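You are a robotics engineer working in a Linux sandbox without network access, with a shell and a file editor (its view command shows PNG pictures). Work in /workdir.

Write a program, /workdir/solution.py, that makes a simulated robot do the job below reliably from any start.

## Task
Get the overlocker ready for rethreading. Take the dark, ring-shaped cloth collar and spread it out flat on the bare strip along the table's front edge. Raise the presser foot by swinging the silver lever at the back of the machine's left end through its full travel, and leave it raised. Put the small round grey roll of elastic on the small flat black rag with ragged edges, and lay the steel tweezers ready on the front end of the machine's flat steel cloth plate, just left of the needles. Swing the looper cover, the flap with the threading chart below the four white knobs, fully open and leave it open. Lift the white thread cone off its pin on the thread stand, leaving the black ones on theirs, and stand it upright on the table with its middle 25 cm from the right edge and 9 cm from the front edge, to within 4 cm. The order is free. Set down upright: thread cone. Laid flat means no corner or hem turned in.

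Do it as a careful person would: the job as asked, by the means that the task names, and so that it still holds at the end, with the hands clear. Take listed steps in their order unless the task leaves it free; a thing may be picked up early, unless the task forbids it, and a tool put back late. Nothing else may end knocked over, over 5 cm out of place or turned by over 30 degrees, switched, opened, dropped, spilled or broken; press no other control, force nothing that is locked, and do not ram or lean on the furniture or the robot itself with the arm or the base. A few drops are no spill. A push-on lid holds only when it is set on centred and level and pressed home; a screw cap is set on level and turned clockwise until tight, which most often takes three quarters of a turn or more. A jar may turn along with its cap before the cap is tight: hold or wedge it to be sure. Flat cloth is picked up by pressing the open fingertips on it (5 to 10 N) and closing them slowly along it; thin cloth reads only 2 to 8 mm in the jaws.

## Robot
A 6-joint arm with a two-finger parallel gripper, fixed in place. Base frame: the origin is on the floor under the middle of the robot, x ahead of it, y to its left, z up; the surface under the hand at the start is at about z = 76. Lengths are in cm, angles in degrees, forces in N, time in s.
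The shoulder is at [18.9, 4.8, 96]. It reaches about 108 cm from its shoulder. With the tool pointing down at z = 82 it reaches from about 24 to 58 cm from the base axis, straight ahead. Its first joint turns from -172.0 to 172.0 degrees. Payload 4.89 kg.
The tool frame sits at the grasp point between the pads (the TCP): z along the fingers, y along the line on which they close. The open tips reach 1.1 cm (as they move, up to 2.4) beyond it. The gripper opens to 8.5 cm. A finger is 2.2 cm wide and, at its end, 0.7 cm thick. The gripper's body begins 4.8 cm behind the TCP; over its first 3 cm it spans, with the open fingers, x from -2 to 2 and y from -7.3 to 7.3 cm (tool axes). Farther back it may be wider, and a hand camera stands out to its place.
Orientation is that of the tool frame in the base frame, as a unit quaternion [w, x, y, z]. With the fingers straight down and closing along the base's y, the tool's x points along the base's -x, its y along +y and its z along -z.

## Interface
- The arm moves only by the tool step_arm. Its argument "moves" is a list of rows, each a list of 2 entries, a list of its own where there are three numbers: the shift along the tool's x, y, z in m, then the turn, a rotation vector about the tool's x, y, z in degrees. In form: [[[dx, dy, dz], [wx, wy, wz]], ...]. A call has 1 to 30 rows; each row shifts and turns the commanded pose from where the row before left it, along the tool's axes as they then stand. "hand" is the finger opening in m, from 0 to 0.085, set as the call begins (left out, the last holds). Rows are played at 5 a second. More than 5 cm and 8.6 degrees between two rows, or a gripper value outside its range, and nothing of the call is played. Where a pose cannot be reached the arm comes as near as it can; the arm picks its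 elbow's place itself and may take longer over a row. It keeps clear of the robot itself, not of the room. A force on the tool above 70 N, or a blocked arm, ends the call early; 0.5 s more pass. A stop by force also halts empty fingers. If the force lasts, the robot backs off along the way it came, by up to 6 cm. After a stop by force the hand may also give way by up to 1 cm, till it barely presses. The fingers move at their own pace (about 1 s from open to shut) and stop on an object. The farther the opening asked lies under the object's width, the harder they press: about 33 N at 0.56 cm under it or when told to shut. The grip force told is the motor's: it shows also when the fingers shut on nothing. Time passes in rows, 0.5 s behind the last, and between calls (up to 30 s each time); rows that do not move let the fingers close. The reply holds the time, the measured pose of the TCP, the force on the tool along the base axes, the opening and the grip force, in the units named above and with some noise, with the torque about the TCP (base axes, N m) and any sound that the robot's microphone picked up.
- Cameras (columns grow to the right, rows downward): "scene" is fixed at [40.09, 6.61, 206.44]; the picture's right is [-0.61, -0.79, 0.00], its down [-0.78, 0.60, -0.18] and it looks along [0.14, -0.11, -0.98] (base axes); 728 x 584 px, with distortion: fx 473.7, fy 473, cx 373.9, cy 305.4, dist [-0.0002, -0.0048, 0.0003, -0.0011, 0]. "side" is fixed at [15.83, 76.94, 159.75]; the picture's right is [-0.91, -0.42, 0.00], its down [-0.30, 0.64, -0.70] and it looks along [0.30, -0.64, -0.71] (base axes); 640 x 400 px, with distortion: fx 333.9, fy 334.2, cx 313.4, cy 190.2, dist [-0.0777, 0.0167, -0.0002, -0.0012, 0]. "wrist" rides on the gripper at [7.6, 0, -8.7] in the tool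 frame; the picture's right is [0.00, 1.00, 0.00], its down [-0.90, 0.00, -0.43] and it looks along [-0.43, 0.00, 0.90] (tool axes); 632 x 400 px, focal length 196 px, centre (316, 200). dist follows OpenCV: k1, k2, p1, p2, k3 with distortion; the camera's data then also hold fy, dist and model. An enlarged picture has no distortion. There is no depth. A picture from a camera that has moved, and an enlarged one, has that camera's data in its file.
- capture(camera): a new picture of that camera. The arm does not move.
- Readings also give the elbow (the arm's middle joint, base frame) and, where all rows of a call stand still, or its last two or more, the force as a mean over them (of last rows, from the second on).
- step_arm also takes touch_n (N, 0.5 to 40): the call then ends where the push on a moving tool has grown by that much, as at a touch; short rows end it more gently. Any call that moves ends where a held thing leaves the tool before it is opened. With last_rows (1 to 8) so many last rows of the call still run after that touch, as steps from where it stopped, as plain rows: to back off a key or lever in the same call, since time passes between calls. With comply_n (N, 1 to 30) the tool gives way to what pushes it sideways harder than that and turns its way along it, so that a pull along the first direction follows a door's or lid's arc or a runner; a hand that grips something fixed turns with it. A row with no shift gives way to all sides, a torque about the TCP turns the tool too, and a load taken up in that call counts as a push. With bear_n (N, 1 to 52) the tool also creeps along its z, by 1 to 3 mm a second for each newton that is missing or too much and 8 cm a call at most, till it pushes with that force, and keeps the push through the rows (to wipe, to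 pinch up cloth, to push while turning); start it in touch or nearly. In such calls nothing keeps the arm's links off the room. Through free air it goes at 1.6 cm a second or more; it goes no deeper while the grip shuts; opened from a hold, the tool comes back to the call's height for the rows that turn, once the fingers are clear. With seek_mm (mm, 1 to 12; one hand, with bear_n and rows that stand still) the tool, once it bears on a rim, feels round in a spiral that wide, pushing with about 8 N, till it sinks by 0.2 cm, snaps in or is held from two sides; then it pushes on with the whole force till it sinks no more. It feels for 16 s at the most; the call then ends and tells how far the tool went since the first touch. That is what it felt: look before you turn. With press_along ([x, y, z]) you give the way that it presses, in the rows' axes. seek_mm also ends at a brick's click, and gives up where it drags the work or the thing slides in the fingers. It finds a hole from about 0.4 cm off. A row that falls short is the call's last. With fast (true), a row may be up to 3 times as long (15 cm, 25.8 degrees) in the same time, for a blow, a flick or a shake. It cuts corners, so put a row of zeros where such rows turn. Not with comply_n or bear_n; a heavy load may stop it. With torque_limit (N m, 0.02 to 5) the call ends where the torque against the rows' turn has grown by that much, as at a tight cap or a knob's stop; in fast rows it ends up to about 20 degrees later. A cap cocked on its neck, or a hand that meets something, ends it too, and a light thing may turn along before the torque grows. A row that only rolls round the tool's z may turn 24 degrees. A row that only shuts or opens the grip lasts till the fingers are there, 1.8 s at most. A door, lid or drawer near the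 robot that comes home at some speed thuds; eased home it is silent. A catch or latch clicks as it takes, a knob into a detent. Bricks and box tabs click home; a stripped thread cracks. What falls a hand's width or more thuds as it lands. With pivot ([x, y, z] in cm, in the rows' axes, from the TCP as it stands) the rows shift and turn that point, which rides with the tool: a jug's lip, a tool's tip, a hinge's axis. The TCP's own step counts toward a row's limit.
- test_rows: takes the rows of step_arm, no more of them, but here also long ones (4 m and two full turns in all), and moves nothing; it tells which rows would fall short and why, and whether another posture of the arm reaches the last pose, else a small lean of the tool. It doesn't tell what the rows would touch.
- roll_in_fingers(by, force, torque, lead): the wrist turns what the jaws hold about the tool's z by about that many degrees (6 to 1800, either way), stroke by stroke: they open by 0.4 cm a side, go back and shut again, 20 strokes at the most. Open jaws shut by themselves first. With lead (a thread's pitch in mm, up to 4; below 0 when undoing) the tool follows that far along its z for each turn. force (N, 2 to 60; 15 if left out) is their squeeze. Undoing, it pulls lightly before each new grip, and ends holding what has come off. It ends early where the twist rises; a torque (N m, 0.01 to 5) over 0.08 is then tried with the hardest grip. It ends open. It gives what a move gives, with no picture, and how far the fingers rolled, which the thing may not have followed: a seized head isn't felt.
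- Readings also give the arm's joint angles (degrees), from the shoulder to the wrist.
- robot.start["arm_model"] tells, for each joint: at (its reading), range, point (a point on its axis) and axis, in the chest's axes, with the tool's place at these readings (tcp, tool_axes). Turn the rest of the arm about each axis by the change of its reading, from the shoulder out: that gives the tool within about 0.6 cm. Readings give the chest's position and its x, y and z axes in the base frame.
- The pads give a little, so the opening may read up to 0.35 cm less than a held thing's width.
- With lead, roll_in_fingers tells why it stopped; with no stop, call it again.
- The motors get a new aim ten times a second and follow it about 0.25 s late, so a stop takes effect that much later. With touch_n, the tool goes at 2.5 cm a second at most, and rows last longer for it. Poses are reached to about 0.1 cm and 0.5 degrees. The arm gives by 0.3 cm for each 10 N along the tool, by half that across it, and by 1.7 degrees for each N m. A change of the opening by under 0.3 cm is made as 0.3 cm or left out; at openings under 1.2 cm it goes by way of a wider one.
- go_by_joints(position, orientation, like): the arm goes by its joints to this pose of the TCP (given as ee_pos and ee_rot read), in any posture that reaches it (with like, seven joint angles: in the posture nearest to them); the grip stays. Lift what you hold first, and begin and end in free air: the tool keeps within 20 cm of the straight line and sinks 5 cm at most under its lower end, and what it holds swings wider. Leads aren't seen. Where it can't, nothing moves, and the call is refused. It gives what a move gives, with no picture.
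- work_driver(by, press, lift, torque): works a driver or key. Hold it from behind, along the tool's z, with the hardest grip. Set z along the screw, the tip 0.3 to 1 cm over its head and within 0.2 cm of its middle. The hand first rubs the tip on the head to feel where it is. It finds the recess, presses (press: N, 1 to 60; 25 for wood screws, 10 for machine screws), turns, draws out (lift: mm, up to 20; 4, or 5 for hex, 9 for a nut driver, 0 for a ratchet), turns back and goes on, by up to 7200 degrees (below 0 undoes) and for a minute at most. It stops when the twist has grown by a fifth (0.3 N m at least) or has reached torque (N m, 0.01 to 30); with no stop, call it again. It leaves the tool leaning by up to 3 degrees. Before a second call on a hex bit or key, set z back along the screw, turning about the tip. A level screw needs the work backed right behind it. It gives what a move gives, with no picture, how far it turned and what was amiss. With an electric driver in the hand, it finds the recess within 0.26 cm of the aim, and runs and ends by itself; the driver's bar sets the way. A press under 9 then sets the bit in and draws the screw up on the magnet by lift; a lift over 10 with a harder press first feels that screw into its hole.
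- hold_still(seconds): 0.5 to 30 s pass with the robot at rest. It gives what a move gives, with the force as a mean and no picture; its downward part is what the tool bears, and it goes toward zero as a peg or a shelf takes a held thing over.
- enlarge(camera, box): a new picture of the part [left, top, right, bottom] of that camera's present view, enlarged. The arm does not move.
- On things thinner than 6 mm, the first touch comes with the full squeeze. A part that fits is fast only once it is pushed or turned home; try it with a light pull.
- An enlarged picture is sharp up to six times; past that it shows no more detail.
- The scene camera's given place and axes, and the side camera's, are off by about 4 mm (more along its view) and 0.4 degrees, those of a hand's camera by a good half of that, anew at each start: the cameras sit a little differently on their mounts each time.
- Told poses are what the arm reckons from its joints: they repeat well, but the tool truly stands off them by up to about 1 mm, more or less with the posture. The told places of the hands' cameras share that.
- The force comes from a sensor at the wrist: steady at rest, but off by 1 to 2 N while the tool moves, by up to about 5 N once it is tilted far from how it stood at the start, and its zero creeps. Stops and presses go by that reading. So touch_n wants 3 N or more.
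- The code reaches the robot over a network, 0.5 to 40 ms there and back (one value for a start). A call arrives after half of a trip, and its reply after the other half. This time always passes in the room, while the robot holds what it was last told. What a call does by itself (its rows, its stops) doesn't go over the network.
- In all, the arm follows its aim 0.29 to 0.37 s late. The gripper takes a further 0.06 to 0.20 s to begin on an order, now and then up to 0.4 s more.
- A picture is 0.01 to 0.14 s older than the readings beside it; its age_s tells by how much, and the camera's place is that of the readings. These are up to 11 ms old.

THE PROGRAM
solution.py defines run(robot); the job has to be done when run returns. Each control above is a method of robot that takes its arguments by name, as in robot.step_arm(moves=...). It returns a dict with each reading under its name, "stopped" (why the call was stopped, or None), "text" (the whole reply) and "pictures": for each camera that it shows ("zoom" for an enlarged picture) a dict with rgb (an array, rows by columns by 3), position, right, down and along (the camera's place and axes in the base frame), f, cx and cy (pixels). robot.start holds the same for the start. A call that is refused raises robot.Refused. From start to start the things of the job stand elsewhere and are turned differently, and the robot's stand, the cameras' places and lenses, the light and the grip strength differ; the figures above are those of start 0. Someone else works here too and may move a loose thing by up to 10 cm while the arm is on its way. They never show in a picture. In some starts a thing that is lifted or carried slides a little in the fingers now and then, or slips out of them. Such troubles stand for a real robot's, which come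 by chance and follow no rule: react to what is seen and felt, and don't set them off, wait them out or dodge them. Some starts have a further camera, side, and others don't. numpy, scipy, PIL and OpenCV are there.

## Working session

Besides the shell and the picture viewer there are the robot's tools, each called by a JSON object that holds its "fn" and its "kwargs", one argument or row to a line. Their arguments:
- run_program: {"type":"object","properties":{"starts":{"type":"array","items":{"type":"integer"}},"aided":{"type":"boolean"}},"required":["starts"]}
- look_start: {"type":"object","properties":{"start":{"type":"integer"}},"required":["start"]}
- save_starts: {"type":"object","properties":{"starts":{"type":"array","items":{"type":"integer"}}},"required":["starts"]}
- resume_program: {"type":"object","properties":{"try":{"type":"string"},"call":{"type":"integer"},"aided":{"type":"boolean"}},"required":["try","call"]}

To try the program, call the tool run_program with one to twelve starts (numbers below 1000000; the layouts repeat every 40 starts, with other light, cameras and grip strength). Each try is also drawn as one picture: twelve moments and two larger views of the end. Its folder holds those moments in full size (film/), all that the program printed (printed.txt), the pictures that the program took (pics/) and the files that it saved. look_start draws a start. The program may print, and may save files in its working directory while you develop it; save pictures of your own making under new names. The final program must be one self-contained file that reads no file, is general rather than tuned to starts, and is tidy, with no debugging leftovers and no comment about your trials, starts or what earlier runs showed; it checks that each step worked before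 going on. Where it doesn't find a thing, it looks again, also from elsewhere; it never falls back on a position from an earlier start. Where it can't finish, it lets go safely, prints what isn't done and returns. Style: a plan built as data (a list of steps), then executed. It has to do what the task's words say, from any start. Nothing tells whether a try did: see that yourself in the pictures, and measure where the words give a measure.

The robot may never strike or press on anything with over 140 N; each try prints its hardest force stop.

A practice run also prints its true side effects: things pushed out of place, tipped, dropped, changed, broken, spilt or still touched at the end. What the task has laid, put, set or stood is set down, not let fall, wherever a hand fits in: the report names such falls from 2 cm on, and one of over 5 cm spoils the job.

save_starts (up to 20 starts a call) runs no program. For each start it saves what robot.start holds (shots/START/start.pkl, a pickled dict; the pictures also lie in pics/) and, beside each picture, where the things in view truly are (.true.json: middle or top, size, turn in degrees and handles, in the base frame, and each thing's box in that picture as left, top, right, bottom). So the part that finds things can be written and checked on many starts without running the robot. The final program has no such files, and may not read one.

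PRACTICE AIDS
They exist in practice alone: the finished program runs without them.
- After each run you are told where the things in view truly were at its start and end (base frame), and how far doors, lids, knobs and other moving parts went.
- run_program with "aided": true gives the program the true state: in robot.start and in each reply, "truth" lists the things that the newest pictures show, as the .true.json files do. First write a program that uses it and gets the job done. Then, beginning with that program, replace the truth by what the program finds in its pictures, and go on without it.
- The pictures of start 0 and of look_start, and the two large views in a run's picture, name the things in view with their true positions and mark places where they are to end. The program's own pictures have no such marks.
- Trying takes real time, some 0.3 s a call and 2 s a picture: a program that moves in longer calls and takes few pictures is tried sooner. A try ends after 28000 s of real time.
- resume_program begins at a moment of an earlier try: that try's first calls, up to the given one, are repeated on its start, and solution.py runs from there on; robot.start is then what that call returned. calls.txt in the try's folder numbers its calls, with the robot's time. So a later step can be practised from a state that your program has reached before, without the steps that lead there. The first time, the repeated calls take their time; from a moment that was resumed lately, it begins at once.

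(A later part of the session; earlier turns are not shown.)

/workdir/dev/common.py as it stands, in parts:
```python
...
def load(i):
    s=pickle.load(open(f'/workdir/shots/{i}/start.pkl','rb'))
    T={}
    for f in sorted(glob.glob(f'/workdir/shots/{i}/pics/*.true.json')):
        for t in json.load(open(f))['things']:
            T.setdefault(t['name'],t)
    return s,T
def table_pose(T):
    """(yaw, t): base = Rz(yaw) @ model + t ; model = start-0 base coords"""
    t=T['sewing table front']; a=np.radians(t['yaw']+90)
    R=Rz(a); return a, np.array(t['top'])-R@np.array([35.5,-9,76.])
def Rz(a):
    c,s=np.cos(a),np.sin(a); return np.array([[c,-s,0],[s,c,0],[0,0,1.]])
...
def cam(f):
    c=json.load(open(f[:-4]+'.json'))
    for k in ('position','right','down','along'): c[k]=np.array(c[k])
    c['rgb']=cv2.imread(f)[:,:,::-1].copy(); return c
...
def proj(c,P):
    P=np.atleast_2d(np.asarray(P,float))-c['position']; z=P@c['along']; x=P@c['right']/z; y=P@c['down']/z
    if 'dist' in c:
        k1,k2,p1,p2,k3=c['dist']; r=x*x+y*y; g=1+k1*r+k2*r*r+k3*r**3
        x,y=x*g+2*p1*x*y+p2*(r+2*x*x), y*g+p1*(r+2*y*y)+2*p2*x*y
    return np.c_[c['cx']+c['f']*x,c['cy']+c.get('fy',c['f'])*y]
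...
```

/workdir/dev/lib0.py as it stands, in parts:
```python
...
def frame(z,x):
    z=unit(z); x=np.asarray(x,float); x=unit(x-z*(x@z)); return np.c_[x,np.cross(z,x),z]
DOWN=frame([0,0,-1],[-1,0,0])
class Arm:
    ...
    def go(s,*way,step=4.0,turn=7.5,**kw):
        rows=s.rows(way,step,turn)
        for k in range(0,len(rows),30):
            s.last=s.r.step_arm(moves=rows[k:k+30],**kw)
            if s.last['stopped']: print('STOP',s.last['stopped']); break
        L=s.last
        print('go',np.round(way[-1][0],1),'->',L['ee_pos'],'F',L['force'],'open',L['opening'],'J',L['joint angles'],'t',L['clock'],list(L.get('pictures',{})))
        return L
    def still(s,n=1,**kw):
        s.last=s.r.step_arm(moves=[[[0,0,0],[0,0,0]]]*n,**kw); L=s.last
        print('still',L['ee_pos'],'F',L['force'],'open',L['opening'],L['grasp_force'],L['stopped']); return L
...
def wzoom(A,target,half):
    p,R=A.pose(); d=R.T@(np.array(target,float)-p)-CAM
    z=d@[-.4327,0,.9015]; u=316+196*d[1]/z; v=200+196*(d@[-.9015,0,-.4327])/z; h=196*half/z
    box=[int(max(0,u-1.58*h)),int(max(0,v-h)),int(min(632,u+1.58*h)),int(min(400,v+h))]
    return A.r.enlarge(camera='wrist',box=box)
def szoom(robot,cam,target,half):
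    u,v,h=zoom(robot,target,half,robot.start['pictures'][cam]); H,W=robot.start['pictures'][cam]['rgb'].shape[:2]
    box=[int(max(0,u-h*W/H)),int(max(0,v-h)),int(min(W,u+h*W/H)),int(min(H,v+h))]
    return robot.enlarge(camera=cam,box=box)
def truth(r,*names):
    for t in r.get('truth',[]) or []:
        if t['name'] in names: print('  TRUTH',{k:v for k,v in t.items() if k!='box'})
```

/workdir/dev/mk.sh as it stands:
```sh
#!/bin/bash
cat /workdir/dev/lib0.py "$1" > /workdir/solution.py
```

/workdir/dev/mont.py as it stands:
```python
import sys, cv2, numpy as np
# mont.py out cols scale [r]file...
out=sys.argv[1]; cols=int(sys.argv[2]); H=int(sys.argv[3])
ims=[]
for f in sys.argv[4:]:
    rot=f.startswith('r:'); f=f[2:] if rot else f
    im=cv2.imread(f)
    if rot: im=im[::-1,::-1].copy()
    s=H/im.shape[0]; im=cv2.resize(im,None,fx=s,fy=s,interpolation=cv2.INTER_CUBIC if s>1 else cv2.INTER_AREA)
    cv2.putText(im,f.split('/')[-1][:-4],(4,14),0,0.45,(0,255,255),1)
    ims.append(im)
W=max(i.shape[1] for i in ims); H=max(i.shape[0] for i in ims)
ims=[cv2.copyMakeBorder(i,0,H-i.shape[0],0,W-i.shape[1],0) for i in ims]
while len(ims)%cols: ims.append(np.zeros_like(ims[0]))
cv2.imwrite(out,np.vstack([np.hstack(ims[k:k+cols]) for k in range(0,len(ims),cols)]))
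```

```bash
cd /workdir/dev; cat > kin.py <<'E'
import numpy as np
from scipy.spatial.transform import Rotation as Rot
from common import *
from lib0 import frame, unit, DOWN
# UR5e in base frame; joints (j1,j2,j3,j4,j5,j6) degrees as in the readings (third entry dropped)
def rot(a,t):
    a=np.asarray(a,float); K=np.array([[0,-a[2],a[1]],[a[2],0,-a[0]],[-a[1],a[0],0]]); return np.eye(3)+np.sin(t)*K+(1-np.cos(t))*K@K
LIM=np.array([[-170,170],[-95,112],[2,164],[-66,273],[-170,170],[-175,175]],float)
def fk(q):
    q=np.radians(q); o=np.array([6,0,96.]); f=np.array([np.cos(q[0]),np.sin(q[0]),0]); l=np.array([-f[1],f[0],0]); up=np.array([0,0,1.])
    d=lambda a: f*np.sin(a)+up*np.cos(a)
    sh=o+13.8*l; e0=sh+42.5*d(q[1]); e=e0-13.1*l; w1=e+39.2*d(q[1]+q[2]); w2=w1+12.7*l
    a=q[1]+q[2]-q[3]+np.pi/2; ax=d(a); wc=w2+10*ax
    z=l*np.cos(q[4])+d(a+np.pi/2)*np.sin(q[4])
    return dict(o=o,sh=sh,e0=e0,e=e,w1=w1,w2=w2,wc=wc,z=z,ax=ax,l=l,tcp=wc+24.2*z)
def ik(p,R,wrist=1):
    z=R[:,2]; wc=np.asarray(p,float)-24.2*z-[6,0,96]
    r=np.hypot(wc[0],wc[1])
    if r<13.5: return None
    q1=np.arctan2(wc[1],wc[0])-np.arcsin(13.4/r); f=np.array([np.cos(q1),np.sin(q1),0]); l=np.array([-f[1],f[0],0])
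    q5=wrist*np.arccos(np.clip(z@l,-1,1)); ax=wrist*np.cross(z,l); 
    n=np.linalg.norm(ax)
    if n<1e-6: return None
    ax/=n
    w=wc-10*ax; u,v=w@f,w[2]; D=np.hypot(u,v)
    c=(D*D-42.5**2-39.2**2)/(2*42.5*39.2)
    if abs(c)>1: return None
    q3=np.arccos(c); q2=np.arctan2(u,v)-np.arctan2(39.2*np.sin(q3),42.5+39.2*c)
    a=np.arctan2(ax@f,ax[2]); q4=q2+q3-a+np.pi/2
    q4=(np.degrees(q4)+76.5)%360-76.5
    x0=-ax; q6=np.arctan2(np.cross(x0,R[:,0])@z,x0@R[:,0])
    return np.array([np.degrees(q1),np.degrees(q2),np.degrees(q3),q4,np.degrees(q5),np.degrees(q6)])
def seg(a,b,r,n=None):
    n=n or int(np.linalg.norm(b-a)/2)+2
    return np.c_[np.linspace(a,b,n),np.full(n,r)]
def arm_spheres(q):
    k=fk(q); l=k['l']
    return dict(upper=seg(k['sh'],k['e0'],5.6),elbow=seg(k['e0']+2*l,k['e'],6.2),fore=seg(k['e'],k['w1'],4.4),
      w1=seg(k['w1']-2*l,k['w2'],4.6),w2=seg(k['w2']-2.5*k['ax'],k['wc'],4.6),w3=seg(k['wc']-2.5*k['z'],k['wc']+9*k['z'],4.6))
def hand_spheres(p,R,op=8.5):
    S=[]
    for z in (-13,-11): S.append([0,0,z,4.0])
    for y in (-2,0,2): S+= [[0,y,-8.5,3.0]]
    h=op/2
    for s in (-1,1):
        S+=[[0,s*(2.9+h*.55),-7,2.0],[0,s*(2.5+h*.65),-5,2.0],[0,s*(h+1.5),-3,1.5]]
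    for y in (-3,0,3): S+=[[8.0,y,-10,1.9]]
    S+=[[5,0,-11.5,1.8]]
    S=np.array(S,float); S[:,:3]=S[:,:3]@R.T+p
    return S
BOX=dict(table=[22,120,-70,52,70,76],body=[68.7,82.5,-40,-14,76,99.3],head=[68.7,82.5,-14,-7.8,87.5,99.3],nub=[68,70,-9.5,-7.5,88,90.5],
  plate=[61.5,86,-14.5,0,76,82.5],knobs=[64,69,-31,-18.4,92.2,95.2],guide=[66,69,-34,-13,96.5,99],cover=[66.3,69,-30.6,-15.6,78,89.5],
  orange=[89,106,-24,-3,76,85],wheel=[71,79,-43.5,-40,83,91],lampbase=[74,80,-38,-30,99,101.5],lever=[82,84,-9,-1.8,94.3,95.7],foot=[65,80,-12.8,-10.5,82,84.5])
CAP=dict(lamp=([68.2,-15,108.6],[62.8,-10.5,108.6],2.4),neck=([69.2,-16,108.5],[75,-24,107],0.8),neck2=([75,-24,107],[77,-31,101],0.8),screw=([75.8,-11,99],[75.8,-11,102],0.8),
  rod=([72,-48.4,115],[84,-43.8,115],0.5),block=([84.6,-41.5,116],[84.6,-41.5,117],2),rod2=([85,-40,115],[91,-27,115],0.5),
  cone=([78.2,-57.4,94],[78.2,-57.4,103],2.3),pin=([78.2,-57.4,94],[78.2,-57.4,106.8],0.3),
  cone2=([93,-56,94],[93,-56,104],2.3),pole=([98,-48,76],[98,-48,140],1.2))
CYL=dict(dish=(78.2,-57.4,6.3,90.5,92.3),dish2=(93,-56,6.3,90.5,92.3))
def clear(S,skip=()):
    P,r=S[:,:3],S[:,3]; best=(99,None)
    for n,b in BOX.items():
        if n in skip: continue
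        d=np.linalg.norm(np.maximum(0,np.maximum(np.array(b[0::2])-P,P-np.array(b[1::2]))),axis=1)-r; best=min(best,(d.min(),n))
    for n,(a,b,rr) in CAP.items():
        if n in skip: continue
        a=np.array(a,float);b=np.array(b,float); t=np.clip((P-a)@(b-a)/((b-a)@(b-a)),0,1)
        d=np.linalg.norm(P-a-t[:,None]*(b-a),axis=1)-r-rr; best=min(best,(d.min(),n))
    for n,(x,y,rr,z0,z1) in CYL.items():
        if n in skip: continue
        d=np.hypot(np.maximum(0,np.hypot(P[:,0]-x,P[:,1]-y)-rr),np.maximum(0,np.maximum(z0-P[:,2],P[:,2]-z1)))-r; best=min(best,(d.min(),n))
    return best
LAY=sorted(set((round(float(table_pose(load(i)[1])[0]),4),*np.round(table_pose(load(i)[1])[1][:2],1).tolist()) for i in range(40)))
def check(lay,p,R,op=8.5,skip=(),wrist=1):
    a,tx,ty=lay; M=Rz(a); t=np.array([tx,ty,0]); q=ik(M@np.asarray(p,float)+t,M@R,wrist)
    if q is None: return None,(-99,'reach'),None
    lim=np.min(np.minimum(q-LIM[:,0],LIM[:,1]-q))
    best=(99,'')
    for n,S in arm_spheres(q).items():
        S=S.copy(); S[:,:3]=(S[:,:3]-t)@M; d,o=clear(S,[s for s in skip if s!='table']); best=min(best,(round(float(d),1),n+'-'+o))
    d,o=clear(hand_spheres(np.asarray(p,float),R,op),skip)
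    return q,best,(round(float(d),1),o)
def report(p,R,op=8.5,skip=(),verbose=False):
    out=[check(l,p,R,op,skip) for l in LAY]
    if verbose:
        for l,o in zip(LAY,out): print('   ',l,None if o[0] is None else np.round(o[0]),o[1])
    ok=[o for o in out if o[0] is not None]
    if not ok: return 'unreachable'
    Q=np.array([o[0] for o in ok])
    return 'miss %d arm %s hand %s j3 %.0f..%.0f j4 %.0f..%.0f j5 %.0f..%.0f j6 %.0f..%.0f'%(len(out)-len(ok),min(o[1] for o in ok),ok[0][2],Q[:,2].min(),Q[:,2].max(),Q[:,3].min(),Q[:,3].max(),Q[:,4].min(),Q[:,4].max(),Q[:,5].min(),Q[:,5].max())
def lean(az,tilt,xs=-1):
    """fingers point toward azimuth az, tilted from vertical; closing axis level; xs=-1: camera under/behind, +1: above/ahead"""
    a,t=np.radians(az),np.radians(tilt); h=np.array([np.cos(a),np.sin(a),0]); 
    return frame(h*np.sin(t)+np.array([0,0,-np.cos(t)]),xs*(h*np.cos(t)+np.array([0,0,np.sin(t)])))
if __name__=='__main__':
    print(ik([31.81,-30.96,117.28],DOWN)); print(ik([50,-24,92],frame([1,0,-1],[-1,0,0])), '[-63.5, 4.8, 0.0, 143.2, 172.0, 50.9, -55.0]')
    print(fk(ik([50,-24,92],frame([1,0,-1],[-1,0,0])))['tcp']); print(LAY)
    print('collar')
    for az,t in [(0,0),(-45,15),(-45,25),(-45,35),(0,20),(0,30),(-90,20),(-90,30),(-20,25)]:
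        print(az,t,report([66.5,-4,84.5],lean(az,t),3,('plate',)),'|',report([66.5,-4,94],lean(az,t),0,('plate',))[:40])
    print('tweezers')
    for az,t in [(0,0),(-45,25),(0,20),(0,30),(0,40),(-90,20),(-90,30),(-20,25)]:
        print(az,t,report([65,-6,85],lean(az,t),3,('plate',)),'|',report([65,-6,90],lean(az,t),0,('plate',))[:40])
    print('lever')
    for az,t in [(0,0),(-45,15),(-45,25),(-45,35),(0,20),(0,30),(-90,20),(-90,30),(-20,25)]:
        print(az,t,report([83,-3,99],lean(az,t),0,('lever',)),'|',report([83,-4,93],lean(az,t),0,('lever',))[:70])
    print('cover')
    for az,t in [(0,30),(0,45),(0,60),(0,75),(0,90)]:
      for xs in (-1,1):
        print(az,t,xs,report([64,-27,90],lean(az,t,xs),0,('cover',)),'|',report([55,-27,82],lean(az,t,xs),0,('cover',))[:70])
    print('cone')
    for az,t in [(0,0),(-30,30),(-30,45),(-30,60),(-30,75),(-30,90),(-45,60),(-45,75),(-45,90),(0,60),(0,90)]:
        print(az,t,report([78.2,-57.4,101],lean(az,t),6,('cone','pin')),'|',report([78.2,-57.4,117],lean(az,t),5,('cone','pin'))[:70],'|',report([31,-45,85],lean(az,t),5)[:100])
E
python3 kin.py
```

```text
[-69.60081756 -14.91139138  98.45019094  83.53879956  90.
 -69.60081756]
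[-63.57830492   4.90693247 143.24285607 172.13762386  50.71007681
 -54.90469798] [-63.5, 4.8, 0.0, 143.2, 172.0, 50.9, -55.0]
[ 50. -24.  92.]
[(0.0, 0.0, -20.0), (0.0, 0.0, -10.0), (0.0, 0.0, 0.0), (0.0, 0.0, 10.0), (0.0, 0.0, 20.0), (0.0, 0.0, 30.0), (0.0, 5.0, -5.0), (0.0, 5.0, 5.0), (0.0, 5.0, 15.0), (0.7854, -14.2, 14.2), (0.7854, 7.0, -7.0)]
collar
0 0 miss 0 arm (-1.9, 'w1-lamp') hand (-0.5, 'nub') j3 93..103 j4 126..130 j5 90..90 j6 -34..12 | miss 0 arm (0.5, 'w3-lamp') hand (0.6, '
-45 15 miss 0 arm (0.8, 'w1-lamp') hand (3.1, 'nub') j3 98..112 j4 138..151 j5 93..103 j6 12..61 | miss 0 arm (2.3, 'w3-lamp') hand (2.8, '
-45 25 miss 0 arm (2.5, 'w1-lamp') hand (3.6, 'nub') j3 101..117 j4 145..166 j5 96..112 j6 12..62 | miss 0 arm (3.1, 'w1-lamp') hand (4.0, '
-45 35 miss 0 arm (4.6, 'w1-lamp') hand (4.1, 'nub') j3 102..120 j4 152..183 j5 98..122 j6 12..63 | miss 0 arm (2.8, 'w1-lamp') hand (4.5, '
0 20 miss 0 arm (1.1, 'w2-lamp') hand (1.2, 'nub') j3 108..118 j4 154..162 j5 78..94 j6 -36..12 | miss 0 arm (-0.3, 'w3-lamp') hand (0.6, 
0 30 miss 0 arm (4.0, 'w3-lamp') hand (1.7, 'nub') j3 114..124 j4 168..179 j5 71..97 j6 -37..12 | miss 0 arm (0.7, 'w3-lamp') hand (1.4, '
-90 20 miss 0 arm (-5.2, 'w1-lamp') hand (3.1, 'nub') j3 86..104 j4 117..142 j5 108..110 j6 62..110 | miss 0 arm (2.4, 'w1-lamp') hand (3.4, '
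-90 30 miss 0 arm (-5.3, 'w1-lamp') hand (3.6, 'nub') j3 82..105 j4 111..149 j5 117..120 j6 63..114 | miss 0 arm (1.3, 'w1-lamp') hand (3.8, '
-20 25 miss 0 arm (4.7, 'w3-lamp') hand (2.5, 'nub') j3 107..121 j4 159..171 j5 83..105 j6 -15..34 | miss 0 arm (2.0, 'w3-lamp') hand (2.6, '
tweezers
0 0 miss 0 arm (-2.9, 'w2-lamp') hand (0.1, 'head') j3 95..106 j4 126..130 j5 90..90 j6 -36..10 | miss 0 arm (-2.0, 'w3-lamp') hand (0.5, 
-45 25 miss 0 arm (4.5, 'w1-lamp') hand (3.4, 'nub') j3 105..119 j4 147..167 j5 95..112 j6 10..61 | miss 0 arm (3.5, 'w3-lamp') hand (3.5, '
0 20 miss 0 arm (0.5, 'w3-lamp') hand (2.3, 'foot') j3 110..121 j4 153..162 j5 77..94 j6 -39..11 | miss 0 arm (-0.7, 'w3-lamp') hand (1.7, 
0 30 miss 0 arm (3.9, 'w3-lamp') hand (2.3, 'foot') j3 116..127 j4 167..180 j5 70..96 j6 -39..11 | miss 0 arm (1.7, 'w3-lamp') hand (3.2, '
0 40 miss 0 arm (7.2, 'w3-lamp') hand (2.2, 'foot') j3 121..131 j4 181..198 j5 62..98 j6 -39..10 | miss 0 arm (4.2, 'w3-lamp') hand (3.7, '
-90 20 miss 0 arm (-2.9, 'w1-lamp') hand (1.0, 'nub') j3 91..107 j4 119..143 j5 107..110 j6 59..108 | miss 0 arm (-0.4, 'w1-lamp') hand (1.7, 
-90 30 miss 0 arm (-4.9, 'w1-lamp') hand (1.5, 'nub') j3 87..107 j4 113..151 j5 117..120 j6 61..113 | miss 0 arm (-2.2, 'w1-lamp') hand (2.5, 
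-20 25 miss 0 arm (3.7, 'w3-lamp') hand (2.9, 'foot') j3 111..123 j4 161..171 j5 82..104 j6 -17..33 | miss 0 arm (1.9, 'w3-lamp') hand (3.4, '
lever
0 0 miss 0 arm (7.7, 'w1-lamp') hand (2.8, 'head') j3 40..59 j4 90..98 j5 90..90 j6 -26..10 | miss 0 arm (1.6, 'w1-lamp') hand (-0.8, 'head') j3 48..64 j4 98..106 j
-45 15 miss 0 arm (4.6, 'w1-lamp') hand (3.5, 'head') j3 55..72 j4 106..119 j5 95..103 j6 20..58 | miss 0 arm (-1.4, 'w1-lamp') hand (0.9, 'head') j3 60..76 j4 115..127 
-45 25 miss 0 arm (2.0, 'w1-lamp') hand (3.7, 'head') j3 61..79 j4 116..134 j5 99..112 j6 20..59 | miss 0 arm (-3.9, 'w1-lamp') hand (1.5, 'head') j3 66..83 j4 123..141 
-45 35 miss 0 arm (-0.5, 'w1-lamp') hand (3.9, 'head') j3 65..86 j4 125..150 j5 103..121 j6 19..59 | miss 0 arm (-4.8, 'w1-lamp') hand (2.1, 'head') j3 70..88 j4 133..157 
0 20 miss 0 arm (2.7, 'w1-lamp') hand (2.7, 'head') j3 68..81 j4 126..131 j5 80..94 j6 -28..10 | miss 0 arm (-3.3, 'w1-lamp') hand (-1.1, 'head') j3 72..85 j4 132..139
0 30 miss 0 arm (-0.6, 'w1-lamp') hand (2.5, 'head') j3 77..90 j4 141..148 j5 75..96 j6 -27..10 | miss 0 arm (-6.6, 'w1-lamp') hand (-1.1, 'head') j3 81..93 j4 148..155
-90 20 miss 0 arm (6.5, 'fore-lamp') hand (4.8, 'head') j3 33..61 j4 82..107 j5 109..110 j6 68..106 | miss 0 arm (2.0, 'fore-lamp') hand (3.3, 'head') j3 43..66 j4 91..115 
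-90 30 miss 0 arm (4.8, 'fore-lamp') hand (5.2, 'head') j3 25..63 j4 74..114 j5 118..120 j6 69..111 | miss 0 arm (1.3, 'fore-lamp') hand (3.8, 'head') j3 37..67 j4 85..121 
-20 25 miss 0 arm (1.2, 'w1-lamp') hand (3.0, 'head') j3 70..84 j4 129..139 j5 87..104 j6 -6..31 | miss 0 arm (-4.8, 'w1-lamp') hand (0.1, 'head') j3 74..88 j4 137..146 
cover
0 30 -1 miss 0 arm (5.9, 'w3-guide') hand (0.0, 'knobs') j3 93..127 j4 144..171 j5 65..83 j6 -54..-11 | miss 0 arm (12.0, 'w3-knobs') hand (7.1, 'table') j3 107..143 j4 155..
0 30 1 miss 0 arm (5.9, 'w3-guide') hand (0.0, 'knobs') j3 93..127 j4 144..171 j5 65..83 j6 126..169 | miss 0 arm (12.0, 'w3-knobs') hand (5.2, 'knobs') j3 107..143 j4 155..
0 45 -1 miss 0 arm (7.5, 'w3-knobs') hand (0.6, 'knobs') j3 101..134 j4 161..199 j5 52..80 j6 -52..-11 | miss 0 arm (9.9, 'w2-table') hand (5.5, 'table') j3 112..149 j4 169..2
0 45 1 miss 0 arm (7.5, 'w3-knobs') hand (0.6, 'knobs') j3 101..134 j4 161..199 j5 52..80 j6 128..169 | miss 0 arm (9.9, 'w2-table') hand (6.6, 'table') j3 112..149 j4 169..2
0 60 -1 miss 0 arm (8.8, 'w3-knobs') hand (1.2, 'knobs') j3 104..138 j4 181..229 j5 38..76 j6 -47..-8 | miss 0 arm (2.9, 'w2-table') hand (2.2, 'table') j3 114..149 j4 185..2
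0 60 1 miss 0 arm (8.8, 'w3-knobs') hand (1.2, 'knobs') j3 104..138 j4 181..229 j5 38..76 j6 133..172 | miss 0 arm (2.9, 'w2-table') hand (6.0, 'table') j3 114..149 j4 185..2
0 75 -1 miss 0 arm (3.6, 'w2-table') hand (1.7, 'knobs') j3 101..136 j4 208..256 j5 27..73 j6 -31..-5 | miss 0 arm (-4.3, 'w2-table') hand (-1.0, 'table') j3 110..143 j4 -76.
0 75 1 miss 0 arm (3.6, 'w2-table') hand (1.7, 'knobs') j3 101..136 j4 208..256 j5 27..73 j6 149..175 | miss 0 arm (-4.3, 'w2-table') hand (4.8, 'table') j3 110..143 j4 -76..
0 90 -1 miss 0 arm (-3.1, 'w2-table') hand (2.2, 'knobs') j3 89..129 j4 242..277 j5 22..72 j6 -0..-0 | miss 0 arm (-4.6, 'w1-table') hand (-1.9, 'table') j3 92..134 j4 -74..
0 90 1 miss 0 arm (-3.1, 'w2-table') hand (2.2, 'knobs') j3 89..129 j4 242..277 j5 22..72 j6 180..180 | miss 0 arm (-4.6, 'w1-table') hand (2.0, 'table') j3 92..134 j4 -74..2
cone
0 0 miss 7 arm (5.4, 'w1-rod') hand (5.0, 'rod') j3 17..56 j4 78..95 j5 90..90 j6 -42..-31 | miss 10 arm (15.1, 'w3-rod') hand (6.5, 'rod') j3 23..23 j4 68..68 j5  | miss 0 arm (14.5, 'upper-table') hand (10.5, 'table') j3 86..151 j4 122..138 j5 90..90 j6 -80..-58
-30 30 miss 1 arm (-0.2, 'w3-rod') hand (1.9, 'rod') j3 21..87 j4 114..145 j5 78..90 j6 -21..-1 | miss 4 arm (10.9, 'w3-rod') hand (4.8, 'rod') j3 20..71 j4 102..123 j5 | miss 0 arm (14.5, 'upper-table') hand (10.1, 'table') j3 104..172 j4 143..179 j5 65..69 j6 -55..-42
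-30 45 miss 1 arm (0.4, 'w3-rod') hand (2.3, 'rod') j3 45..97 j4 144..170 j5 73..89 j6 -18..-1 | miss 1 arm (8.5, 'w3-rod') hand (2.4, 'rod') j3 21..85 j4 121..149 j5  | miss 2 arm (14.5, 'upper-table') hand (8.5, 'table') j3 110..174 j4 170..209 j5 48..54 j6 -65..-46
-30 60 miss 0 arm (3.5, 'w3-rod') hand (4.5, 'rod') j3 24..103 j4 153..195 j5 64..89 j6 -16..-1 | miss 1 arm (6.1, 'w3-rod') hand (0.9, 'rod') j3 42..94 j4 151..174 j5  | miss 3 arm (11.3, 'w2-table') hand (5.2, 'table') j3 113..164 j4 190..250 j5 33..40 j6 -64..-44
-30 75 miss 0 arm (7.0, 'w3-rod') hand (4.6, 'dish') j3 25..105 j4 175..218 j5 60..89 j6 -9..-0 | miss 0 arm (3.9, 'w3-rod') hand (1.6, 'rod') j3 4..99 j4 152..198 j5 6 | miss 2 arm (6.5, 'w2-table') hand (2.0, 'table') j3 109..178 j4 78..283 j5 17..28 j6 -147..-30
-30 90 miss 1 arm (5.9, 'w3-body') hand (1.9, 'dish') j3 49..101 j4 209..239 j5 63..89 j6 -0..-0 | miss 1 arm (2.3, 'w3-rod') hand (0.1, 'rod') j3 47..99 j4 196..220 j5  | miss 3 arm (5.3, 'w3-table') hand (-0.9, 'table') j3 95..144 j4 -70..283 j5 5..23 j6 -0..-0
-45 60 miss 0 arm (2.0, 'w3-rod') hand (3.3, 'rod') j3 28..100 j4 158..192 j5 80..107 j6 -6..10 | miss 1 arm (5.0, 'w3-rod') hand (-0.2, 'rod') j3 42..91 j4 153..171 j5 | miss 2 arm (-0.5, 'upper-table') hand (5.2, 'table') j3 116..174 j4 15..272 j5 36..57 j6 -52..-22
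-45 75 miss 0 arm (2.8, 'w1-guide') hand (4.1, 'wheel') j3 31..100 j4 180..215 j5 79..110 j6 -3..5 | miss 0 arm (2.3, 'w3-rod') hand (0.3, 'rod') j3 18..95 j4 161..195 j5  | miss 3 arm (2.6, 'w2-table') hand (2.0, 'table') j3 112..156 j4 -68..275 j5 32..47 j6 -26..-14
-45 90 miss 0 arm (1.2, 'w3-body') hand (1.9, 'dish') j3 18..96 j4 193..236 j5 78..111 j6 -0..0 | miss 0 arm (0.2, 'w3-rod') hand (-1.7, 'rod') j3 11..94 j4 178..218 j5 | miss 3 arm (3.5, 'w1-table') hand (-0.9, 'table') j3 103..146 j4 -69..279 j5 26..44 j6 -0..-0
0 60 miss 1 arm (8.0, 'w3-rod') hand (7.4, 'dish') j3 41..102 j4 142..186 j5 40..55 j6 -43..-24 | miss 1 arm (9.8, 'w3-rod') hand (4.4, 'rod') j3 20..93 j4 120..165 j5  | miss 0 arm (12.5, 'w3-table') hand (6.1, 'table') j3 97..168 j4 65..151 j5 30..52 j6 -153..-100
0 90 miss 2 arm (7.8, 'w3-dish') hand (1.9, 'dish') j3 16..98 j4 192..237 j5 29..46 j6 -0..-0 | miss 2 arm (7.8, 'w3-rod') hand (2.7, 'rod') j3 8..96 j4 176..219 j5 2 | miss 0 arm (6.3, 'w3-table') hand (-0.5, 'table') j3 78..172 j4 42..123 j5 9..60 j6 -180..-180
```

```bash
cd /workdir/dev; cat >> common.py <<'E'
def ortho(c,x0,x1,y0,y1,z,res,M=np.eye(3),t=np.zeros(3),grid=0):
    """top view, +x up, +y left"""
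    xs=np.arange(x1,x0,-res); ys=np.arange(y1,y0,-res)
    X,Y=np.meshgrid(xs,ys,indexing='ij'); P=np.c_[X.ravel(),Y.ravel(),np.full(X.size,z)]@M.T+t
    uv=proj(c,P).reshape(*X.shape,2).astype(np.float32)
    im=cv2.remap(np.ascontiguousarray(c['rgb'][:,:,::-1]),uv[...,0],uv[...,1],cv2.INTER_LINEAR)
    if grid:
        for x in np.arange(np.ceil(x0/grid)*grid,x1,grid):
            r=int(round((x1-x)/res)); im[min(r,len(im)-1),::4]=(0,0,255); cv2.putText(im,'%g'%x,(0,r),0,0.4,(0,0,255))
        for y in np.arange(np.ceil(y0/grid)*grid,y1,grid):
            r=int(round((y1-y)/res)); im[::4,min(r,im.shape[1]-1)]=(0,0,255); cv2.putText(im,'%g'%y,(r,12),0,0.4,(0,0,255))
    return im
E
python3 -c "
from common import *
a=ortho(cam('/workdir/runs/004_start0/pics/013_zoom.png'),56,78,-16,6,82.6,0.04,grid=2)
b=ortho(cam('/workdir/runs/003_start0/pics/001_zoom.png'),56,78,-16,6,82.6,0.04,grid=2)
cv2.imwrite('m.png',np.hstack([a,b]))"
```

```text
(no output)
```

View /workdir/dev/m.png

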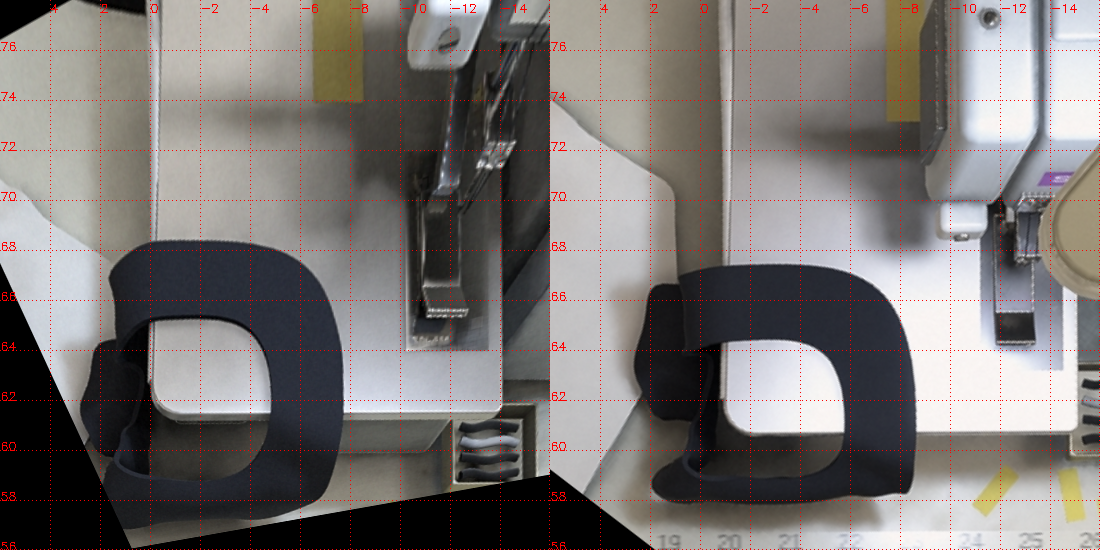

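```bash
cd /workdir; cat >> dev/lib0.py <<'E'
def lean(az,tilt,xs=-1):
    a,t=np.radians(az),np.radians(tilt); h=np.array([np.cos(a),np.sin(a),0])
    return frame(h*np.sin(t)+np.array([0,0,-np.cos(t)]),xs*(h*np.cos(t)+np.array([0,0,np.sin(t)])))
UP=np.array([0,0,1.])
E
cat > dev/e3.py <<'E'
def run(robot):
    A=Arm(robot)
    def look(t,half=11):
        truth(szoom(robot,'side',t,half),'collar')
    R=lean(-45,25); c=np.array([65.8,-5.0,82.6]); p=c-1.1*R[:,0]*0.6-2.25*R[:,2]
    A.go(([50,-5,100],R),(p+4*UP,R),hand=0.035)
    look(c+[0,0,6],14)
    A.go((p-1*UP,R),step=0.5,touch_n=4)
    A.still(5,bear_n=7,press_along=(R.T@-UP).tolist())
    wzoom(A,c,5)
    A.still(5,bear_n=7,press_along=(R.T@-UP).tolist(),hand=0.0)
    wzoom(A,c,5); look(c)
    A.go((p+[-1,1,5],R),step=1); look(c)
    A.go((p+[-5,2,11],R),step=1); look(c+[-5,2,2])
    A.go(([48,-2,97],DOWN),step=2); look([48,-2,88],13)
    szoom(robot,'scene',[48,-2,88],16)
    A.go(([45,-2,90],DOWN),step=2); look([45,-2,82])
    A.go(([40,-2,85],DOWN),step=1); look([42,-2,80])
    A.go(([34,-2,80],DOWN),step=1); look([38,-2,78])
    A.go(([31,-2,78.8],DOWN),step=1); look([38,-2,78])
    A.still(3,hand=0.04); look([38,-2,78])
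    A.go(([31,-2,88],DOWN),step=2); look([38,-2,78])
    A.go(([42,-2,95],DOWN),step=2,hand=0.085); truth(wzoom(A,[37,-2,76],11),'collar')
E
dev/mk.sh dev/e3.py
```

```text
(no output)
```

{"fn": "run_program", "kwargs": {
  "starts": [0],
  "aided": true
}}

```text
start 0: the program ran to its end; ended at 34 s after 29 calls; force stops 0; side effects: none; picture: runs/005_start0/film.png
truly, at the start (base frame, cm): collar middle [63.3, -1.9, 80.2], its own corners [[61.8, 0.7, 76.1], [60.1, -6.4, 77.1], [66.8, -6.6, 82.6], [68.8, 2.4, 76.3]], 67% lying open; sewing table front top [35.5, -9.0, 76.0], turned -90.0 degrees; foot lifter lever middle [83.0, -5.2, 95.0], turned to -0.0 degrees (shut 0.0, open 40.0); elastic roll middle [51.1, -24.2, 76.6], turned 83.0 degrees; rag middle [60.2, -47.3, 76.2], its own corners [[58.2, -38.6, 76.1], [55.3, -53.9, 76.2], [65.9, -54.8, 76.1], [64.4, -40.1, 76.1]], 100% lying open; tweezers middle [42.6, -24.4, 76.4], turned -69.0 degrees; cloth plate top [66.0, -7.0, 82.5], turned -90.0 degrees; looper cover middle [66.7, -23.4, 84.5], turned to -0.0 degrees (shut 0.0, open 80.0); part-used thread cone middle [78.2, -57.4, 98.4], turned -30.0 degrees; lamp head middle [65.2, -12.2, 108.6], turned to 0.0 degrees (shut -50.0, open 50.0); machine thread middle [70.8, -38.5, 106.5]; lower looper tension knob middle [65.8, -29.5, 93.7], turned to 0.0 degrees (shut -120.0, open 120.0); upper looper tension knob middle [65.8, -26.3, 93.7], turned to 0.0 degrees (shut -120.0, open 120.0); right needle tension knob middle [65.8, -23.1, 93.7], turned to 0.0 degrees (shut -120.0, open 120.0); tweezers arm middle [41.9, -24.4, 76.4], turned to -0.0 degrees (shut 0.0, open 4.0); left needle tension knob middle [65.8, -19.9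, 93.7], turned to 0.0 degrees (shut -120.0, open 120.0)
truly, at the end (base frame, cm): collar middle [33.4, 0.1, 77.3], its own corners [[36.6, 0.3, 76.1], [35.8, -0.3, 76.1], [30.1, -2.7, 76.9], [37.3, -6.4, 76.1]], 52% lying open; sewing table front top [35.5, -9.0, 76.0], turned -90.0 degrees; foot lifter lever middle [83.0, -5.2, 95.0], turned to -0.0 degrees (shut 0.0, open 40.0); elastic roll middle [51.1, -24.2, 76.6], turned 83.0 degrees; rag middle [60.2, -47.3, 76.2], its own corners [[58.2, -38.6, 76.1], [55.3, -53.9, 76.2], [65.9, -54.8, 76.1], [64.4, -40.1, 76.1]], 100% lying open; tweezers middle [42.6, -24.4, 76.4], turned -69.0 degrees; cloth plate top [66.0, -7.0, 82.5], turned -90.0 degrees; looper cover middle [66.7, -23.4, 84.5], turned to -0.0 degrees (shut 0.0, open 80.0); part-used thread cone middle [78.2, -57.4, 98.4], turned -30.0 degrees; lamp head middle [65.2, -12.2, 108.6], turned to 0.0 degrees (shut -50.0, open 50.0); tweezers arm middle [41.9, -24.4, 76.4], turned to -0.0 degrees (shut 0.0, open 4.0); needle bar middle [69.1, -11.6, 87.6], slid to 0.0 (shut 0.0, open 2.0); left needle tension knob middle [65.8, -19.9, 93.7], turned to 0.0 degrees (shut -120.0, open 120.0); right needle tension knob middle [65.8, -23.1, 93.7], turned to 0.0 degrees (shut -120.0, open 120.0); trimmings tray middle [63.4, -16.8, 76.6], turned -90.0 degrees; upper looper tension knob middle [65.8, -26.3, 93.7], turned to 0.0 degrees (shut -120.0, open 120.0)
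truly, parts that move: foot lifter lever turns from 0 (shut) to 40 (open) degrees: -0 at the start, -0 to -0 on the way, -0 at the end; looper cover turns from 0 (shut) to 80 (open) degrees: -0 at the start, -0 to -0 on the way, -0 at the end; lamp head turns from -50 (shut) to 50 (open) degrees: 0 at the start, 0 to 0 on the way, 0 at the end; lower looper tension knob turns from -120 (shut) to 120 (open) degrees: 0 at the start, 0 to 0 on the way, 0 at the end; upper looper tension knob turns from -120 (shut) to 120 (open) degrees: 0 at the start, 0 to 0 on the way, 0 at the end; right needle tension knob turns from -120 (shut) to 120 (open) degrees: 0 at the start, 0 to 0 on the way, 0 at the end; tweezers arm turns from 0 (shut) to 4 (open) degrees: -0 at the start, -0 to -0 on the way, -0 at the end; left needle tension knob turns from -120 (shut) to 120 (open) degrees: 0 at the start, 0 to 0 on the way, 0 at the end
z': 88.4, 'own_corners': [[39.3, -1.5, 76.1], [43.6, -3.8, 80.4], [46.0, -1.7, 87.1], [46.0, -0.9, 76.4]], 'lies_open': 0.32}
go [40 -2 85] -> [39.99, -1.97, 85.06] F [0.4, -1.0, -0.1] open 0.32 J [-26.6, -7.0, 0.0, 144.6, 137.5, 89.9, -26.5] t 24.4 []
  TRUTH {'name': 'collar', 'centre': [39.0, -0.7, 79.2], 'corners': [[45.1, -1.5, 76.4], [43.2, 1.5, 76.1], [36.8, 2.7, 78.0], [37.4, -3.3, 78.6]], 'top_z': 83.6, 'own_corners': [[39.3, -1.2, 76.1], [40.4, -2.7, 77.3], [41.0, -1.6, 82.2], [45.1, -1.5, 76.4]], 'lies_open': 0.34}
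go [34 -2 80] -> [34.05, -2.05, 80.04] F [1.1, -0.6, -0.1] open 0.32 J [-32.7, -6.5, 0.0, 156.7, 150.1, 89.9, -32.7] t 26.7 []
  TRUTH {'name': 'collar', 'centre': [35.8, -0.5, 77.8], 'corners': [[42.3, -2.5, 78.3], [37.1, 3.5, 77.9], [31.6, -1.7, 77.6], [40.6, -3.9, 78.9]], 'top_z': 80.0, 'own_corners': [[37.3, -0.7, 76.1], [37.8, -2.0, 76.6], [35.0, -1.6, 77.3], [42.2, -3.7, 78.1]], 'lies_open': 0.44}
go [31.  -2.  78.8] -> [32.47, -1.98, 79.41] F [1.0, -0.3, 0.4] open 0.32 J [-34.4, -7.5, 0.0, 159.3, 151.7, 90.2, -34.7] t 28.0 []
  TRUTH {'name': 'collar', 'centre': [34.2, -0.3, 77.5], 'corners': [[40.2, -2.4, 78.3], [34.5, 3.8, 77.0], [30.0, -1.7, 77.0], [38.2, -4.5, 77.1]], 'top_z': 79.7, 'own_corners': [[36.5, 0.0, 76.1], [36.1, -0.5, 76.1], [33.5, -1.5, 76.8], [39.9, -4.1, 76.5]], 'lies_open': 0.4}
still [32.47, -1.98, 79.42] F [0.7, -0.2, 0.4] open 4.0 0.1 None
  TRUTH {'name': 'collar', 'centre': [34.1, 0.9, 77.4], 'corners': [[37.5, 4.0, 78.4], [28.8, 0.4, 76.9], [29.4, -2.7, 76.1], [38.7, -4.4, 77.1]], 'top_z': 79.7, 'own_corners': [[36.6, 0.3, 76.1], [35.8, -0.3, 76.3], [30.2, -2.7, 76.8], [38.7, -4.4, 77.1]], 'lies_open': 0.47}
go [31 -2 88] -> [31.02, -1.99, 87.97] F [0.2, 0.2, 0.2] open 4.04 J [-36.8, -32.1, 0.0, 152.4, 120.2, 90.0, -36.6] t 31.6 []
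  TRUTH {'name': 'collar', 'centre': [33.4, 0.1, 77.3], 'corners': [[38.5, -0.2, 77.3], [34.9, 4.1, 77.6], [29.4, -2.7, 76.1], [37.3, -6.4, 76.1]], 'top_z': 80.0, 'own_corners': [[36.6, 0.3, 76.1], [35.8, -0.3, 76.1], [30.1, -2.7, 76.9], [37.3, -6.4, 76.1]], 'lies_open': 0.51}
go [42 -2 95] -> [41.98, -1.96, 95.08] F [0.2, -0.3, 0.1] open 8.52 J [-24.7, -15.7, 0.0, 132.5, 116.9, 90.4, -24.9] t 33.7 []
  TRUTH {'name': 'collar', 'centre': [33.4, 0.1, 77.3], 'corners': [[38.5, -0.2, 77.3], [34.9, 4.1, 77.6], [29.4, -2.7, 76.1], [37.3, -6.4, 76.1]], 'top_z': 80.0, 'own_corners': [[36.6, 0.3, 76.1], [35.8, -0.3, 76.1], [30.1, -2.7, 76.9], [37.3, -6.4, 76.1]], 'lies_open': 0.52}
```

```bash
cd /workdir; P=runs/005_start0; grep -v TRUTH $P/printed.txt | head -12;  python3 dev/mont.py dev/m.png 4 300 $(ls $P/pics/*zoom.png)
```

```text
go [65.6 -4.8 88.9] -> [65.55, -4.71, 88.91] F [-1.0, -0.4, -1.0] open 3.56 J [-12.1, 20.1, 0.0, 117.0, 158.4, 103.4, 30.4] t 3.8 []
STOP stopped in row 10: the force on the tool changed by as much as was asked; the commanded pose now lies on the row's line, as far along as the tool got
go [65.6 -4.8 83.9] -> [65.57, -4.75, 85.25] F [-0.8, 0.2, 0.4] open 3.56 J [-12.1, 24.4, 0.0, 118.3, 164.2, 103.2, 30.4] t 6.4 []
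still [65.6, -4.75, 85.2] F [-1.4, 1.4, 6.6] open 3.56 0.2 None
still [65.58, -4.74, 85.32] F [-1.5, -0.3, 6.8] open 0.32 4.2 None
go [64.6 -3.8 89.9] -> [64.52, -3.72, 89.54] F [-1.3, 0.0, -0.8] open 0.32 J [-11.2, 18.3, 0.0, 118.3, 157.9, 103.5, 31.2] t 16.2 []
go [60.6 -2.8 95.9] -> [60.59, -2.72, 95.93] F [-0.4, 0.2, -0.7] open 0.32 J [-11.0, 7.1, 0.0, 120.6, 148.8, 103.5, 31.4] t 18.5 []
go [48 -2 97] -> [47.95, -1.93, 97.06] F [0.7, 0.3, 0.0] open 0.32 J [-21.3, -7.6, 0.0, 123.1, 115.5, 89.9, -21.3] t 20.6 []
go [45 -2 90] -> [44.97, -2.13, 89.98] F [0.2, 0.4, 0.4] open 0.32 J [-22.9, -5.6, 0.0, 133.5, 127.7, 90.4, -22.9] t 22.1 []
go [40 -2 85] -> [39.99, -1.97, 85.06] F [0.4, -1.0, -0.1] open 0.32 J [-26.6, -7.0, 0.0, 144.6, 137.5, 89.9, -26.5] t 24.4 []
go [34 -2 80] -> [34.05, -2.05, 80.04] F [1.1, -0.6, -0.1] open 0.32 J [-32.7, -6.5, 0.0, 156.7, 150.1, 89.9, -32.7] t 26.7 []
go [31.  -2.  78.8] -> [32.47, -1.98, 79.41] F [1.0, -0.3, 0.4] open 0.32 J [-34.4, -7.5, 0.0, 159.3, 151.7, 90.2, -34.7] t 28.0 []
```

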